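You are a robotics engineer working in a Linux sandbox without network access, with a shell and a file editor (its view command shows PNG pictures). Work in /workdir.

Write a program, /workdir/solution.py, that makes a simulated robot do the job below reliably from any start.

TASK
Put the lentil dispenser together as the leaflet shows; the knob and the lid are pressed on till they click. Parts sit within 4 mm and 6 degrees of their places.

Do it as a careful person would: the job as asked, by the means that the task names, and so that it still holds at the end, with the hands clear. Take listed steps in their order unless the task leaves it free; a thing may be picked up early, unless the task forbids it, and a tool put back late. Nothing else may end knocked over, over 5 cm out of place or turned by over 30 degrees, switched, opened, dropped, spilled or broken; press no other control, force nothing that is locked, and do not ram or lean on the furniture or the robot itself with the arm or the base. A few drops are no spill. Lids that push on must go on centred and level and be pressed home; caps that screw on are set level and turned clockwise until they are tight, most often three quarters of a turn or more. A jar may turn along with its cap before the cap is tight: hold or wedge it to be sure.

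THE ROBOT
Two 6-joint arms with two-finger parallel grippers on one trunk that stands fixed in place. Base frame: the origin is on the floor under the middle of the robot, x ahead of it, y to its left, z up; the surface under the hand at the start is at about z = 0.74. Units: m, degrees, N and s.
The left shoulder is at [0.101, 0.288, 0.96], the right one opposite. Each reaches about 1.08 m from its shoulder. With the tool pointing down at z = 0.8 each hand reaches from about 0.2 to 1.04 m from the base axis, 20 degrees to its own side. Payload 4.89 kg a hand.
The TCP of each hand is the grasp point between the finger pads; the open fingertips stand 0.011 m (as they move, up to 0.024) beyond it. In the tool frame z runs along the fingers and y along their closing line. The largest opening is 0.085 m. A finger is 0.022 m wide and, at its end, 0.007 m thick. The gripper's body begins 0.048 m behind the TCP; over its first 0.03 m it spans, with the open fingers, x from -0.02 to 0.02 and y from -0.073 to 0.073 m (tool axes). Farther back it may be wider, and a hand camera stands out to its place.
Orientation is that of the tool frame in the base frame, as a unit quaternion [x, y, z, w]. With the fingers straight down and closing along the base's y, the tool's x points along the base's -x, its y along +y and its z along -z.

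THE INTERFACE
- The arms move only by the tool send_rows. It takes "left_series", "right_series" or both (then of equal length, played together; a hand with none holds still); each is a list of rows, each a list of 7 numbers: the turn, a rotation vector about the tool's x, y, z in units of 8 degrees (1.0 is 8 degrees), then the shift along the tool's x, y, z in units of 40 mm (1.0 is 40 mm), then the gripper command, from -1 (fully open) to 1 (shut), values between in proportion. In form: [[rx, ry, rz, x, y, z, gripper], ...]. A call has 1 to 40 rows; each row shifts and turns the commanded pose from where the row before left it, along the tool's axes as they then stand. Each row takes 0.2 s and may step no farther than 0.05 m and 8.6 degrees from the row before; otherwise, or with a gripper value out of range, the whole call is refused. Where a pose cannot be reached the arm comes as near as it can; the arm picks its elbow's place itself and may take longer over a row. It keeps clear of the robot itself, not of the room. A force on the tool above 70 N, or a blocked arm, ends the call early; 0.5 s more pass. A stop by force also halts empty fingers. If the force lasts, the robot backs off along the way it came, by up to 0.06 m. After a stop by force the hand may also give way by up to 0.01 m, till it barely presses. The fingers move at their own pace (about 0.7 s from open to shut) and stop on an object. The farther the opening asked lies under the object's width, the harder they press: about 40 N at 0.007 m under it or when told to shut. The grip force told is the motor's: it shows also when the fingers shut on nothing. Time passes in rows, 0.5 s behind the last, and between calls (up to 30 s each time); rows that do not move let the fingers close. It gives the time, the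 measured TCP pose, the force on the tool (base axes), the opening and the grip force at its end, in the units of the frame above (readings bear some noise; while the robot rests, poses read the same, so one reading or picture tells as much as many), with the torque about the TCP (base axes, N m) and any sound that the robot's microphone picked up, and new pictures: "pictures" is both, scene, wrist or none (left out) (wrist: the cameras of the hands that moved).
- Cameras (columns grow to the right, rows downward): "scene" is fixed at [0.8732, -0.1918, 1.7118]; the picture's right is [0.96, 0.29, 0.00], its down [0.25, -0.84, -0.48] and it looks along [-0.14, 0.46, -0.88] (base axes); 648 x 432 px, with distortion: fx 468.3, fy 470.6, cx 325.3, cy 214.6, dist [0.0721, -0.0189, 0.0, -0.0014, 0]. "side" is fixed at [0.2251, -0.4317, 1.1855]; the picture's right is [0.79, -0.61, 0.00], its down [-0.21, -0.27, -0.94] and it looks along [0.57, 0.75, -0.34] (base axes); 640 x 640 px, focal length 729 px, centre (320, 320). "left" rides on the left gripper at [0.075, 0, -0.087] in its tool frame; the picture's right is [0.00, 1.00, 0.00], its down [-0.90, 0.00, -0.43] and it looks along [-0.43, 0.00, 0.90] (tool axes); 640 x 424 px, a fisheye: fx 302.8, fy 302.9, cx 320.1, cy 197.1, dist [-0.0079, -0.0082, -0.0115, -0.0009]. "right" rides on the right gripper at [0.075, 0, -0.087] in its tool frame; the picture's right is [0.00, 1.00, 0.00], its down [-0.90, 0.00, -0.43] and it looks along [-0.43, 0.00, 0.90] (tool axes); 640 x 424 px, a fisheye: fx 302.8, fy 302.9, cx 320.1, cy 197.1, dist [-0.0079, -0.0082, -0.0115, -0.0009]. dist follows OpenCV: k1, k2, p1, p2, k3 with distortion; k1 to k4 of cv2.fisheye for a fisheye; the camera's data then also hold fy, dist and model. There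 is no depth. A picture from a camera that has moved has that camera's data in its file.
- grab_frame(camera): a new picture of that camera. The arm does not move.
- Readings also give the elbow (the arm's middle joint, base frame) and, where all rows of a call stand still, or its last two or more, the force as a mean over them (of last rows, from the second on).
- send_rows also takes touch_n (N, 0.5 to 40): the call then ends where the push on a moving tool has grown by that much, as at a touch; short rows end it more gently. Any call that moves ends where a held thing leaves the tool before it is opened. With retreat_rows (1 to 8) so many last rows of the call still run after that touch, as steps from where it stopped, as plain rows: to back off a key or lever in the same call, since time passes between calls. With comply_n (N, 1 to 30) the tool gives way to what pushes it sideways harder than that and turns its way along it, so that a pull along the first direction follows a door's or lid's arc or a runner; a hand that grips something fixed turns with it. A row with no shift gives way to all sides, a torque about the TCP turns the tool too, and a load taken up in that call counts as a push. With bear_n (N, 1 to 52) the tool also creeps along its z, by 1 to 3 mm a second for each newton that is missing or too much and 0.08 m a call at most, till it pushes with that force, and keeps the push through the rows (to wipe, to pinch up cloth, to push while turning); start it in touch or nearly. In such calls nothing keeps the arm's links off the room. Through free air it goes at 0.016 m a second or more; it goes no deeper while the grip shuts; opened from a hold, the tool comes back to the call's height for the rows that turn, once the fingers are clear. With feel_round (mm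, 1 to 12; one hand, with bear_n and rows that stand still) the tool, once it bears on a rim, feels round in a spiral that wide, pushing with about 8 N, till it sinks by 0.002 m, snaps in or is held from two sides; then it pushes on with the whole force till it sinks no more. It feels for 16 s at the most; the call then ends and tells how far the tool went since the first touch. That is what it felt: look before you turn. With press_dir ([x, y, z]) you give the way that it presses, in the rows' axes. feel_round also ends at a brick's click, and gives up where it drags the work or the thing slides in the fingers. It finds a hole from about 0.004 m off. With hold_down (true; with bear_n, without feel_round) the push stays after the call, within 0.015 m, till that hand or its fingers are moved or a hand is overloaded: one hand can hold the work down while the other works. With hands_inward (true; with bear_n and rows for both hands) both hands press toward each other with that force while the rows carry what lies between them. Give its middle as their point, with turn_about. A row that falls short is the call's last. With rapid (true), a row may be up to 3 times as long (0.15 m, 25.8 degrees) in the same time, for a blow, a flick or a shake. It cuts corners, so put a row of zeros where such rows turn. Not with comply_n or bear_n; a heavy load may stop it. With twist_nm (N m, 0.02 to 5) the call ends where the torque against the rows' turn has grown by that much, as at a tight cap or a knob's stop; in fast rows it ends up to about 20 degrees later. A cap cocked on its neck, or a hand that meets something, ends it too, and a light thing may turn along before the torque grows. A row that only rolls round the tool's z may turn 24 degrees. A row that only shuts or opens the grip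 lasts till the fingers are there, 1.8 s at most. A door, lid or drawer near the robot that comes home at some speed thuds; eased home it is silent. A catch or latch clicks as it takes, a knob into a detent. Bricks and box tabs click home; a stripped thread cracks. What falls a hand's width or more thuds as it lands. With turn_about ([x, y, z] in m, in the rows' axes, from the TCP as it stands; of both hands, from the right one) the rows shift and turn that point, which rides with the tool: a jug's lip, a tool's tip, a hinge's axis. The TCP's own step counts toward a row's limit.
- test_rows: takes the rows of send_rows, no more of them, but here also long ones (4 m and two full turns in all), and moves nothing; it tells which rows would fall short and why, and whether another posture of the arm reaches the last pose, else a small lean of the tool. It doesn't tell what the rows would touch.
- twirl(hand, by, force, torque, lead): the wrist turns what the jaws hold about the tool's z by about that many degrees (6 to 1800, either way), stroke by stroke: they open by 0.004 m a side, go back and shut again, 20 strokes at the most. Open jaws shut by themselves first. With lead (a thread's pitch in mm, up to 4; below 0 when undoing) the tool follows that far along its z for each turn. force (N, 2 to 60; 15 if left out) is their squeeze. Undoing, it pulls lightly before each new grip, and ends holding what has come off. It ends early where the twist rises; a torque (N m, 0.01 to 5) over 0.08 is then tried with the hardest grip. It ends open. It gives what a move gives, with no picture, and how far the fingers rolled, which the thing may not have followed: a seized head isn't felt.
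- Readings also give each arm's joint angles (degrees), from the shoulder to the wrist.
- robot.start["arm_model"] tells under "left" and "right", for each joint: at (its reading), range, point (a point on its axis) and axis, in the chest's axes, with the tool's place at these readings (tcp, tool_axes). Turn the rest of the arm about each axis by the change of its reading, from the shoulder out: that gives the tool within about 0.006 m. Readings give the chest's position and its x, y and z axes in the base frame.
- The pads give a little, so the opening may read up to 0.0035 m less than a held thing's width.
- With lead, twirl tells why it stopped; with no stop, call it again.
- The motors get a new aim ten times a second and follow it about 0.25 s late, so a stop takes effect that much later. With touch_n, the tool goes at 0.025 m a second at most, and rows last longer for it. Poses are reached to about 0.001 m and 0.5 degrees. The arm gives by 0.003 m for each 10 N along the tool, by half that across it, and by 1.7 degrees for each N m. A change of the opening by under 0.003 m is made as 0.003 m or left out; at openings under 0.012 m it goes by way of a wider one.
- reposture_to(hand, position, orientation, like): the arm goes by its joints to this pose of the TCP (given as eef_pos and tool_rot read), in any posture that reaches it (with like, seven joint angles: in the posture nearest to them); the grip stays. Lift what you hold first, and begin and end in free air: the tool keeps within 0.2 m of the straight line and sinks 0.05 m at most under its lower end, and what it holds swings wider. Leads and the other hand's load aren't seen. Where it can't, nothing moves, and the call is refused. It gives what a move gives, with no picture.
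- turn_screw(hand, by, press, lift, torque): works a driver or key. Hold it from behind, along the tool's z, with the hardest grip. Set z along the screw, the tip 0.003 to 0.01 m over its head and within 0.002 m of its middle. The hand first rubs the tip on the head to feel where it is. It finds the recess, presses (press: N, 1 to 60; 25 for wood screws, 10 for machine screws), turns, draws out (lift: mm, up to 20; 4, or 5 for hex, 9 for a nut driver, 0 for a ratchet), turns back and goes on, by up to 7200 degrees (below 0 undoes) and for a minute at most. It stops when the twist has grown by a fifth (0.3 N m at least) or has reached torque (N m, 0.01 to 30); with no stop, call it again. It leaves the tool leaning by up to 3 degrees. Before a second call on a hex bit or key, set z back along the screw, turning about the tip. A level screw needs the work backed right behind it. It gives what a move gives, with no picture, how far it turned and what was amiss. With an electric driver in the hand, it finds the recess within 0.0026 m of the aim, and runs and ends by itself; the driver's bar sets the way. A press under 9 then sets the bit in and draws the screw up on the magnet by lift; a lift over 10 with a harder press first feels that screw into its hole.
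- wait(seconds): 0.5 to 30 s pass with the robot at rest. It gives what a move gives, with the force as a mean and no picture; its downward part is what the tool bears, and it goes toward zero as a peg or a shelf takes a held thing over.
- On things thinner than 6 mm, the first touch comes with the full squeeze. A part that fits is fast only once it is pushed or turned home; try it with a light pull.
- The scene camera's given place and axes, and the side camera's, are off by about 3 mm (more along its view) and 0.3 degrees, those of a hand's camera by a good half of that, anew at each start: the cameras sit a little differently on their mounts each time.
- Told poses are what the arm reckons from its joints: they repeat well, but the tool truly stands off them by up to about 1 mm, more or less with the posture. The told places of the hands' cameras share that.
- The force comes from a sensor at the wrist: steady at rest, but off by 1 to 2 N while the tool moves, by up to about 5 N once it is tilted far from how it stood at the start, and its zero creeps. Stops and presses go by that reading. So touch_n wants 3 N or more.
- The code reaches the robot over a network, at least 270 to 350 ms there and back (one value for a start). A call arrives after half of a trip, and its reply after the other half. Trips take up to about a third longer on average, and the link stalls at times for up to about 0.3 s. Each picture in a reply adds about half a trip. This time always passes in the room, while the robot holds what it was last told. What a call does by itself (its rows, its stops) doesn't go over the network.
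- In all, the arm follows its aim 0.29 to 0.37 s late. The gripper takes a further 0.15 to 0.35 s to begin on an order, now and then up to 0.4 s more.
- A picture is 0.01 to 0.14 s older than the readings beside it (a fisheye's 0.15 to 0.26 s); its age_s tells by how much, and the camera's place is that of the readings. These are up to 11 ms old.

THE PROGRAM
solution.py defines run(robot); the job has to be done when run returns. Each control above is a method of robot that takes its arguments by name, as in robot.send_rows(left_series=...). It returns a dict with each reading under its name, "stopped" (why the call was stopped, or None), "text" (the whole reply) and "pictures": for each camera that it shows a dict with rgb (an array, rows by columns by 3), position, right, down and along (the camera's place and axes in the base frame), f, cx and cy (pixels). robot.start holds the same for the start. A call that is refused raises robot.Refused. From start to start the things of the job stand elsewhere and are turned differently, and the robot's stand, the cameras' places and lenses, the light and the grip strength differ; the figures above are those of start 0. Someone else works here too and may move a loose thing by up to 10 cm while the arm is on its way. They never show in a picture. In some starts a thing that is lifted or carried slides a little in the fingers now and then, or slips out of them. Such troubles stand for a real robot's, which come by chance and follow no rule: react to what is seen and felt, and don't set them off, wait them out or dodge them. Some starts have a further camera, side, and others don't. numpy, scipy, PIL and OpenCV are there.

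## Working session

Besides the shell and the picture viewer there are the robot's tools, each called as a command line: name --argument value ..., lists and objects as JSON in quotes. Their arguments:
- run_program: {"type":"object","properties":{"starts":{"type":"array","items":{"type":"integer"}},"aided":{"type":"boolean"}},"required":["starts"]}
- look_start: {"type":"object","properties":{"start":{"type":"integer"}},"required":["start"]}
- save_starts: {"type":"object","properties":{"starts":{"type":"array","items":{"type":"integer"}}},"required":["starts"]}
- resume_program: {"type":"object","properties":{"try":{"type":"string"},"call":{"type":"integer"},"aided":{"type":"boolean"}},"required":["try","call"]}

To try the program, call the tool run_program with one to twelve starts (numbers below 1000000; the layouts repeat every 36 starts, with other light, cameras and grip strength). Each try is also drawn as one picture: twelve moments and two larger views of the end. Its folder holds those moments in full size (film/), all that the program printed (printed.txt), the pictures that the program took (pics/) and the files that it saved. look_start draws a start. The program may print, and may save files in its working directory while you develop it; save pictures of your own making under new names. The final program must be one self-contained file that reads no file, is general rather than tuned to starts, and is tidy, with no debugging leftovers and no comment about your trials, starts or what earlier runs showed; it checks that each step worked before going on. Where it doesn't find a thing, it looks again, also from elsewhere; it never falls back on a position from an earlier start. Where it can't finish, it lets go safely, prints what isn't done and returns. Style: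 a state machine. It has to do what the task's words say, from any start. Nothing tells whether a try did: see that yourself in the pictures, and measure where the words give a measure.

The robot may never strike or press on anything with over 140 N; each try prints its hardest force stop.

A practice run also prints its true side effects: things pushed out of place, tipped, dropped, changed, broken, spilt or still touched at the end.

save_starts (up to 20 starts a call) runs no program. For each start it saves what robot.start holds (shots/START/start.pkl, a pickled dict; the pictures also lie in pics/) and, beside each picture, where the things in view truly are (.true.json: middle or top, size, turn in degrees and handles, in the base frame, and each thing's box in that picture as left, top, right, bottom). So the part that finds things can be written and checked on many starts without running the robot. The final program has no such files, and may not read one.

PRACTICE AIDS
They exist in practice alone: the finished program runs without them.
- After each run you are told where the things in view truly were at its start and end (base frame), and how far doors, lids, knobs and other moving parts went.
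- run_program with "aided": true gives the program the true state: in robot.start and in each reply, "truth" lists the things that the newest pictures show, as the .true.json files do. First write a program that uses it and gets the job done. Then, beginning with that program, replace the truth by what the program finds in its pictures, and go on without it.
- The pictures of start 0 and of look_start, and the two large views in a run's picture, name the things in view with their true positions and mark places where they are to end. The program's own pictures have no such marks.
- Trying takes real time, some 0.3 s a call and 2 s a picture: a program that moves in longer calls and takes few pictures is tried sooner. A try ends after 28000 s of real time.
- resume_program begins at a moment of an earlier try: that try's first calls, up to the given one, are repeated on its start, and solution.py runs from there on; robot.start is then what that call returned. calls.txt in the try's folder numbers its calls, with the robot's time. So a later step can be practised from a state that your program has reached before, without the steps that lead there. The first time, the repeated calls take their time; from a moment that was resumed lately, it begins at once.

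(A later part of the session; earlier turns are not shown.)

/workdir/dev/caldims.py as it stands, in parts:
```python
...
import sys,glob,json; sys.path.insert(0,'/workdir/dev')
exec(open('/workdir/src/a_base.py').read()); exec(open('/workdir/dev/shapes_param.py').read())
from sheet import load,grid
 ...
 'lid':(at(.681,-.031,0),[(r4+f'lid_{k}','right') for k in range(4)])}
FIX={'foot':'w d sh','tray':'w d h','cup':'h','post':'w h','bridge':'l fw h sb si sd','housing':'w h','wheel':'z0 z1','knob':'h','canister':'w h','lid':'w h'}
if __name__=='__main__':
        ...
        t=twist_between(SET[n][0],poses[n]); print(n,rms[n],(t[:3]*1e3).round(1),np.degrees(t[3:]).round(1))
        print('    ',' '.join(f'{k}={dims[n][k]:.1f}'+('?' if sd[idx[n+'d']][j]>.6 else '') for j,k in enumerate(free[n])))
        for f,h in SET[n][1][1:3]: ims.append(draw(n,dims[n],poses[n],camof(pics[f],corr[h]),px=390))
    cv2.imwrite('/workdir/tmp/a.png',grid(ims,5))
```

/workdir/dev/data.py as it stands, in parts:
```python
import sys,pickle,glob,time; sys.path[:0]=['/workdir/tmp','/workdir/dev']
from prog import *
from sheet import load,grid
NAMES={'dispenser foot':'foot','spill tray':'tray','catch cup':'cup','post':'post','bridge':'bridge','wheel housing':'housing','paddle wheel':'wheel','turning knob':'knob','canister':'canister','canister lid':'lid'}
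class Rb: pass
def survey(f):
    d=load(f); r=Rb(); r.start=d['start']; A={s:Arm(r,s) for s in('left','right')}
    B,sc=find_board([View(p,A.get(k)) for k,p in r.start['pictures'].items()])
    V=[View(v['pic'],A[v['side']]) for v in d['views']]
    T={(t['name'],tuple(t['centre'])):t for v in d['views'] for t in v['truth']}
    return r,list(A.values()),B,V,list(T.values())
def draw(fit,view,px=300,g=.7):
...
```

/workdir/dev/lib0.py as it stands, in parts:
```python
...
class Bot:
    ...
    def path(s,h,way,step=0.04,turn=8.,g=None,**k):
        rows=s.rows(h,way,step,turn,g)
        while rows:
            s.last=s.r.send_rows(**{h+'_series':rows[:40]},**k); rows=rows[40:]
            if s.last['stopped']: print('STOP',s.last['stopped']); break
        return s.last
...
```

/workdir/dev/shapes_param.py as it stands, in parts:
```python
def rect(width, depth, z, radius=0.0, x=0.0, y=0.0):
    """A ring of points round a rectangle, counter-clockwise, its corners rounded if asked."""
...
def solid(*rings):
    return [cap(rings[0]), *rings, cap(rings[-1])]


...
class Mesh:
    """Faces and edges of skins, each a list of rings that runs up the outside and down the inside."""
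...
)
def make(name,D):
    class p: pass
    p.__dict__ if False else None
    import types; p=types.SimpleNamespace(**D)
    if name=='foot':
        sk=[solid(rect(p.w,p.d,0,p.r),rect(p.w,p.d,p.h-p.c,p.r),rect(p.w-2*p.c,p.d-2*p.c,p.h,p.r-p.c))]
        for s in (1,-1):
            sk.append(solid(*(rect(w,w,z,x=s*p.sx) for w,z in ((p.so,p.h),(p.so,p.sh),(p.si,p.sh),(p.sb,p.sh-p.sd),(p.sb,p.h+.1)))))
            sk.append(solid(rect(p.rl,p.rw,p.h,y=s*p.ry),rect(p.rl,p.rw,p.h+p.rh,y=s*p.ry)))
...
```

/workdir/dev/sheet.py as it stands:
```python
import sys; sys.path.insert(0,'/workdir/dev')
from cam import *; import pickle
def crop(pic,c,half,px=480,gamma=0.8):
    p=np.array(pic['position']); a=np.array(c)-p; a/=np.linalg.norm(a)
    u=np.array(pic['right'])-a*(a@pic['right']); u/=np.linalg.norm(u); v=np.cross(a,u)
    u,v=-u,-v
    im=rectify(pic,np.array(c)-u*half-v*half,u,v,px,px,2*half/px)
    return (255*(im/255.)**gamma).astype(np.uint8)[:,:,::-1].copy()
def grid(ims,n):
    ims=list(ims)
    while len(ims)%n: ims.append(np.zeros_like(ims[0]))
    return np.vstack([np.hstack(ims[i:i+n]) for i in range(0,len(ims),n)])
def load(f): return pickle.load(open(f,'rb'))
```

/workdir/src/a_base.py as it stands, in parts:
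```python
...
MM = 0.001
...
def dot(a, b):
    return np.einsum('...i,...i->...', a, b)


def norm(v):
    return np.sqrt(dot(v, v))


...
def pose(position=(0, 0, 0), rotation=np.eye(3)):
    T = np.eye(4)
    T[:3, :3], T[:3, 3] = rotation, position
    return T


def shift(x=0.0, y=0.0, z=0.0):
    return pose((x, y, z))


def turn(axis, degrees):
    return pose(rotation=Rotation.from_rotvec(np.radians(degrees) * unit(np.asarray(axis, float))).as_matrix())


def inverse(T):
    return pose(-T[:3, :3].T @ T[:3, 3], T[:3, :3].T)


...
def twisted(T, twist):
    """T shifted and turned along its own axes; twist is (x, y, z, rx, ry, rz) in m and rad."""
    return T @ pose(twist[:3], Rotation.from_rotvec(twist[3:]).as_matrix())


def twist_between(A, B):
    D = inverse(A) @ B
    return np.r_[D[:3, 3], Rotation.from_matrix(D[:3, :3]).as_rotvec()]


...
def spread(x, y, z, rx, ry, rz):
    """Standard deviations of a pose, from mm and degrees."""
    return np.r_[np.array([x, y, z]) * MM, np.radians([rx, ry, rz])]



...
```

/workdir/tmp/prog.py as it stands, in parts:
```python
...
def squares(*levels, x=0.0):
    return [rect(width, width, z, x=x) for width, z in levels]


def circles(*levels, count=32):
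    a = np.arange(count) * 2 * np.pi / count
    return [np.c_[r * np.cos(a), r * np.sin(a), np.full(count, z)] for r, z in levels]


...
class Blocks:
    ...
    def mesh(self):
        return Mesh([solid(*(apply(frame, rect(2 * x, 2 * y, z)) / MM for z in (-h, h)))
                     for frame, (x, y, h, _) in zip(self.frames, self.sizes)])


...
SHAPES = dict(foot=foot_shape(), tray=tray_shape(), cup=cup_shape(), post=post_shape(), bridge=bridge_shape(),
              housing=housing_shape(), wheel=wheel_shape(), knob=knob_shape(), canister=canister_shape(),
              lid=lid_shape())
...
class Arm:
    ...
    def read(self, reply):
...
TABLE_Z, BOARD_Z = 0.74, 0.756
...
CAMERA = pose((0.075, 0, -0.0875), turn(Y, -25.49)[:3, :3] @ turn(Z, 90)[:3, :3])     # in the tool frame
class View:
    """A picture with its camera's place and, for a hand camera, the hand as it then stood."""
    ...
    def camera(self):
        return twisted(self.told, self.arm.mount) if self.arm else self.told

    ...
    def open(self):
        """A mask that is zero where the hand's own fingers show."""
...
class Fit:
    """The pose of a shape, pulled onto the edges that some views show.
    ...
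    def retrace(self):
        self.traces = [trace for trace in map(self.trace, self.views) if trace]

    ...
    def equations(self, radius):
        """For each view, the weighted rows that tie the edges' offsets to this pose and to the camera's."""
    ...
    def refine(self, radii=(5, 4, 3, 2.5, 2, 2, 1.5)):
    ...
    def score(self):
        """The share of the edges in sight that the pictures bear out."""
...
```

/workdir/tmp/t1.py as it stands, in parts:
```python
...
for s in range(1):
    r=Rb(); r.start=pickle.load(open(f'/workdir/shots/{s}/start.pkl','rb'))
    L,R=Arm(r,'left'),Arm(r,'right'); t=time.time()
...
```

```bash
cd /workdir
cat > dev/caldims2.py <<'E'
import sys; sys.path[:0]=['/workdir/dev']
from data import *
import types,json
from types import SimpleNamespace as NS
src=open('/workdir/dev/shapes_param.py').read()
def circle(r,z,count=32): return circles((r,z),count=count)[0]
def sharp(w,d,z): return rect(w,d,z,0.01)
exec(src[src.index('def make(name'):].replace('def make(','def make0('))
DIMS=dict(
 foot=dict(w=152,d=116,r=14,h=13.5,c=1.0,sx=58,so=22,sh=32,si=14.6,sb=10.8,sd=2.7,rl=60,rw=2.5,rh=3,ry=43.7),
 tray=dict(w=92,d=80,r=6,h=13,t=3,f=2.6,ro=28.5,ri=27.5,rb=26,rh=6.6,wb=91,db=78.6),
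 cup=dict(rt=27,rb=23.4,h=42,t=2), post=dict(w=10,h=84,c=1.2),
 bridge=dict(l=140,aw=25.2,fw=63.3,fl=63.3,h=20,t=6,wi=48,wb=45.2,wc=1.5,sx=58,so=22,si=14.6,sb=10.8,sd=2.7),
 housing=dict(w=56,h=62,b=12,sp=44.6,spb=40,spc=2.5,hole=38,t=3,sw=8.8,sz=34.8,cw=14.7,cz=57,f=14),
 wheel=dict(z0=-38,z1=38,p0=-29.1,p1=16.6,R=20.8,t=2.3,hub=6.7,ra=4,rc=7.3,c0=23,c1=25.8,ch=1),
 knob=dict(r=13.4,h=20,c=1,hole=4.7),
 canister=dict(w=76,r=10,h=76,t=2,b=11.2,fw=73,fr=8,fz=8,sw=67.5,sr=6,si=61,hole=48),
 lid=dict(w=77,r=9,z0=6,z1=10,c=1,pw=71,pb=67,pr=7,pc=2,hr=12,h=27),
 pads=dict(w=22,i=42.55,m=44.5,o=49.8,e=10.5,b=-27),
 board=dict(w=300,d=770,r=6,hx=-75,hy=165,hs=30,ho=20,hh=20,hi=14.6,hb=10.8,hd=2.7))
def make(n,D):
    p=NS(**D)
    if n=='pads': return Mesh([solid(*(rect(p.w,b-a,z,y=s*(a+b)/2) for z in (p.b,p.e))) for s in (1,-1) for a,b in ((p.i,p.m),(p.m+.001,p.o))])
    if n=='board': return Mesh([solid(rect(p.w,p.d,-16,p.r),rect(p.w,p.d,0,p.r))]+[solid(*(rect(w,w,z,x=p.hx,y=p.hy+s*p.hs) for w,z in ((p.ho,0),(p.ho,p.hh),(p.hi,p.hh),(p.hb,p.hh-p.hd),(p.hb,1)))) for s in (1,-1)])
    return make0(n,D)
FIX={'foot':'w d sh','tray':'w d h','cup':'h','post':'w h','bridge':'l fw h sb si sd','housing':'w h','wheel':'z0 z1','knob':'h','canister':'w h','lid':'w h','pads':'','board':'w d'}
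shapes={n:NS(mesh=make(n,D),tone=SHAPES[n].tone if n in SHAPES else 'steel') for n,D in DIMS.items()}
def true_pose(t):
    n=NAMES.get(t['name'],'board'); c=np.array(t['centre'])
    if n=='board': return n,shift(c[0],c[1],BOARD_Z)@turn(Z,t['yaw']+90)
    if n=='wheel': return n,pose(c)@turn(Z,t['yaw']+90)@turn(Y,-90)@turn(Z,90)
    if t['tilt'] or t['foot_top_z'][0]<.739: return n,None
    return n,shift(c[0],c[1],t['foot_top_z'][0])@turn(Z,t['yaw'])
def padview(views):
    v=views[0]; pic=dict(v.picture,rgb=np.median([w.picture['rgb'] for w in views],axis=0).astype(np.uint8),position=CAMERA[:3,3],right=CAMERA[:3,0],down=CAMERA[:3,1],along=CAMERA[:3,2])
    w=View(pic,v.arm); w.fingers=Mesh([solid(*squares((1,-900),(1,-899)))]); return w
def padfit(w):
    best=max((Fit(shapes['pads'],shift(*np.array(o)*MM),spread(2,2,2,.01,.01,.01),[w]).refine((4,3,2)) for o in product((-2,0,2),(-2,0,2),(0,))),key=lambda f:f.score())
    w.arm.mount=twist_between(CAMERA,inverse(best.pose)@CAMERA)
    return Fit(shapes['pads'],np.eye(4),spread(*[.02]*3,*[.005]*3),[w])
fits=[];arms=[]
def add(V,T,A):
    loc=[]
    for a in A:
        vs=[v for v in V if v.arm is a]
        if vs: f=padfit(padview(vs)); f.n='pads'; fits.append(f); arms.append(a)
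    for t in T:
        if t['name'] not in NAMES and 'board' not in t['name']: continue
        n,P=true_pose(t)
        if P is None: continue
        f=Fit(shapes[n],P,spread(.3,.3,.3 if n=='wheel' else .05,.3 if n=='wheel' else .02,.02,.3),V); f.n=n; loc.append(f)
    for f in loc: f.others=[NS(shape=o.shape,pose=o.pose) for o in loc if o is not f]
    fits.extend(loc)
for f in sorted(glob.glob('/workdir/runs/01[34]*/survey.pkl')):
    r,A,B,V,T=survey(f); add(V,T,A)
r=Rb(); r.start=load('/workdir/shots/9/start.pkl'); A=[Arm(r,'left'),Arm(r,'right')]; V=[];T={}
for f in glob.glob('/workdir/runs/004_start9/*.pkl')+glob.glob('/workdir/runs/005_start9/housing_?.pkl'):
    d=load(f); n=f.split('/')[-1]; side=1 if '004' in f and n.split('_')[0] in('housing','wheel','knob','can','lid') else 0
    V.append(View(d['pic'],A[side])); T.update({(t['name'],tuple(t['centre'])):t for t in d['truth']})
add(V,T.values(),A)
for s in range(36):
    if s in (0,15,17,26,9): continue
    r=Rb(); r.start=load(f'/workdir/shots/{s}/start.pkl')
    for side in('left','right'):
        a=Arm(r,side); add([View(r.start['pictures'][side],a)],[],[a])
views=list({id(v):v for f in fits if f.n!='pads' for v in f.views}.values())
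for v in views: v.told0=v.told; v.nu=np.zeros(6)
dims={n:dict(D) for n,D in DIMS.items()}
for it,R in enumerate([6,5,4,3,3,3,2.5,2.5,2,2,2,1.5,1.5]):
    idx={};N=0
    def blk(k,n):
        global N; idx[k]=np.arange(N,N+n);N+=n
    free={n:[k for k in dims[n] if k not in FIX[n].split()] if it>=2 else [] for n in dims}
    for o in fits+arms+views: blk(id(o),6)
    for n in dims: blk(n,len(free[n]))
    H=np.zeros((N,N));b=np.zeros(N)
    def prior(k,val,sig): H[idx[k],idx[k]]+=1/sig**2; b[idx[k]]-=val/sig**2
    for a in arms: prior(id(a),a.mount,spread(1.3,1.3,2.2,.2,.2,.2))
    for v in views: prior(id(v),v.nu,spread(.5,.5,.5,.06,.06,.06))
    ms={}
    for n in dims:
        prior(n,np.array([dims[n][k]-DIMS[n][k] for k in free[n]]),np.full(len(free[n]),1.))
        shapes[n].mesh=make(n,dims[n]); ms[n]=[make(n,{**dims[n],k:dims[n][k]+.001}) for k in free[n]]
    for f in fits:
        prior(id(f),f.twist,f.slop); f.retrace(); E=f.shape.mesh.edges; Ld=E[:,1]-E[:,0]
        for tr,(arm,own,cam,off) in zip(f.traces,f.equations(R)):
            t=np.clip(dot(tr.points[:,None]-E[:,0],Ld)/dot(Ld,Ld),0,1); k=norm(E[:,0]+t[...,None]*Ld-tr.points[:,None]).argmin(1); t=t[np.arange(len(k)),k][:,None]
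            g=own[:,:3]@twisted(f.frame,f.twist)[:3,:3].T@f.pose[:3,:3]
            D=[dot(g,(m.edges[k,0]-E[k,0])*(1-t)+(m.edges[k,1]-E[k,1])*t)/.001 if len(m.edges)==len(E) else 0*off for m in ms[f.n]]
            cols=[own,cam]+([cam] if f.n!='pads' else [])+([np.array(D).T] if D else [])
            ix=np.r_[idx[id(f)],idx[id(arm)],idx[id(tr.view)] if f.n!='pads' else [],idx[f.n]].astype(int); M=np.hstack(cols)
            H[np.ix_(ix,ix)]+=M.T@M; b[ix]+=M.T@off
    d=np.linalg.solve(H,b)
    for f in fits: f.twist=f.twist+d[idx[id(f)]]
    for a in arms: a.mount=a.mount+d[idx[id(a)]]
    for v in views: v.nu=v.nu+d[idx[id(v)]]; v.told=twisted(v.told0,v.nu)
    for n in dims:
        for j,k in enumerate(free[n]): dims[n][k]+=d[idx[n]][j]
sd=np.sqrt(np.diag(np.linalg.inv(H)))
for n in dims:
    sc=[f.score() for f in fits if f.n==n]; tw=np.array([f.twist for f in fits if f.n==n])
    print(n,np.percentile(sc,[0,50,100]).round(2),' '.join(f'{k}={dims[n][k]:.1f}'+('?' if sd[idx[n]][j]>.3 else '') for j,k in enumerate(free[n])),(tw[:,:3].mean(0)*1e3).round(2))
M=np.array([np.r_[a.mount[:3]*1e3,np.degrees(a.mount[3:])] for a in arms]); print(M[:26].round(2)[[0,1,2,3,4,5,24,25]],M.mean(0).round(2),M[:26].std(0).round(2),M.std(0).round(2))
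NU=np.array([np.r_[v.nu[:3]*1e3,np.degrees(v.nu[3:])] for v in views]); print(NU.std(0).round(2)); print(NU[:108].reshape(12,9,6).mean(0).round(2))
ims=[]
for n in dims:
    c=sorted([(len(t.points)/norm(t.view.camera[:3,3]-f.pose[:3,3]),id(t),f,t) for f in fits if f.n==n for t in f.traces],reverse=True)
    ims+=[draw(c[k][2],c[k][3].view,320) for k in (0,2)]
cv2.imwrite('/workdir/tmp/a.png',grid(ims,6))
E
time python3 dev/caldims2.py
```

```text
foot [0.64 0.74 0.79] r=14.2 h=12.9 c=-0.5 sx=58.4 so=22.8 si=12.2 sb=10.0 sd=1.9 rl=60.0 rw=2.8 rh=5.4 ry=43.8 [-0.12 -0.14  0.02]
tray [0.72 0.8  0.83] r=6.5 t=1.2 f=4.2 ro=28.1 ri=28.1 rb=26.6 rh=7.4 wb=88.6 db=76.7 [-0.19  0.28 -0.02]
cup [0.57 0.67 0.73] rt=25.6 rb=23.3 t=0.7 [ 0.2  -0.11  0.  ]
post [0.46 0.65 0.76] c=-0.1 [ 0.12 -0.   -0.  ]
bridge [0.65 0.8  0.83] aw=27.1 fl=65.2 t=1.0 wi=44.0 wb=44.3 wc=1.7 sx=58.1 so=21.4 [-0.17 -0.03  0.01]
housing [0.62 0.7  0.76] b=10.8 sp=42.7? spb=40.6 spc=1.1 hole=37.8 t=3.7 sw=8.1 sz=35.4 cw=13.2 cz=57.4 f=16.5 [ 0.11 -0.15  0.04]
wheel [0.51 0.66 0.72] p0=-28.8 p1=16.7 R=20.9 t=1.8 hub=6.5 ra=4.1 rc=6.7 c0=22.8 c1=26.1 ch=1.1 [-0.   -0.16 -0.1 ]
knob [0.58 0.8  0.85] r=12.8 c=1.3 hole=4.7? [ 0.01 -0.02 -0.  ]
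canister [0.45 0.83 0.87] r=12.4 t=-0.6 b=10.4 fw=77.5 fr=14.4 fz=10.3 sw=66.3 sr=6.0? si=66.3 hole=47.3 [-0.07 -0.28  0.01]
lid [0.65 0.88 0.93] r=10.1 z0=6.0 z1=7.7 c=0.1 pw=70.1? pb=67.3? pr=7.5? pc=1.2 hr=12.0 [ 0.14 -0.01 -0.  ]
pads [0.28 0.62 0.71] w=21.0 i=42.7 m=44.1 o=49.8 e=9.5 b=-27.2 [-0.  0. -0.]
board [0.7  0.78 0.83] r=7.0? hx=-74.8 hy=165.1 hs=29.9 ho=21.6 hh=20.6 hi=14.4 hb=10.1? hd=2.9? [-0.09 -0.03 -0.04]
[[-1.86  0.49 -1.08 -0.19  0.08  0.  ]
 [-1.3  -0.05 -2.25 -0.05  0.27  0.02]
 [ 0.21  1.8  -1.16  0.03  0.15 -0.01]
 [ 0.85  1.17  0.94 -0.08 -0.34  0.04]
 [ 0.57  1.42 -0.37 -0.13  0.05  0.14]
 [ 0.44  0.53 -2.35 -0.04  0.11 -0.05]
 [-1.56  0.27  0.35 -0.1   0.19 -0.17]
 [-0.33  0.25  2.27  0.2   0.04  0.35]] [ 0.19  0.25 -0.7  -0.02  0.06  0.01] [1.07 0.96 1.98 0.15 0.21 0.13] [1.03 1.01 1.43 0.09 0.12 0.09]
[0.69 0.54 0.63 0.04 0.04 0.04]
[[ 0.67 -0.31 -0.13  0.01  0.01  0.01]
 [ 0.45  0.17  0.25 -0.01  0.   -0.  ]
 [-0.01  0.32  0.25 -0.    0.01 -0.02]
 [-0.07  0.15  0.29  0.   -0.   -0.  ]
 [-0.11  0.02  0.07 -0.   -0.    0.01]
 [ 0.02 -0.08 -0.26 -0.03 -0.01  0.  ]
 [ 0.11 -0.01 -0.24  0.01  0.01 -0.02]
 [ 0.03  0.18 -0.26 -0.01 -0.01  0.01]
 [ 0.05  0.21 -0.24  0.01  0.02 -0.01]]
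real	2m18.465s
user	2m20.135s
sys	0m2.094s
```

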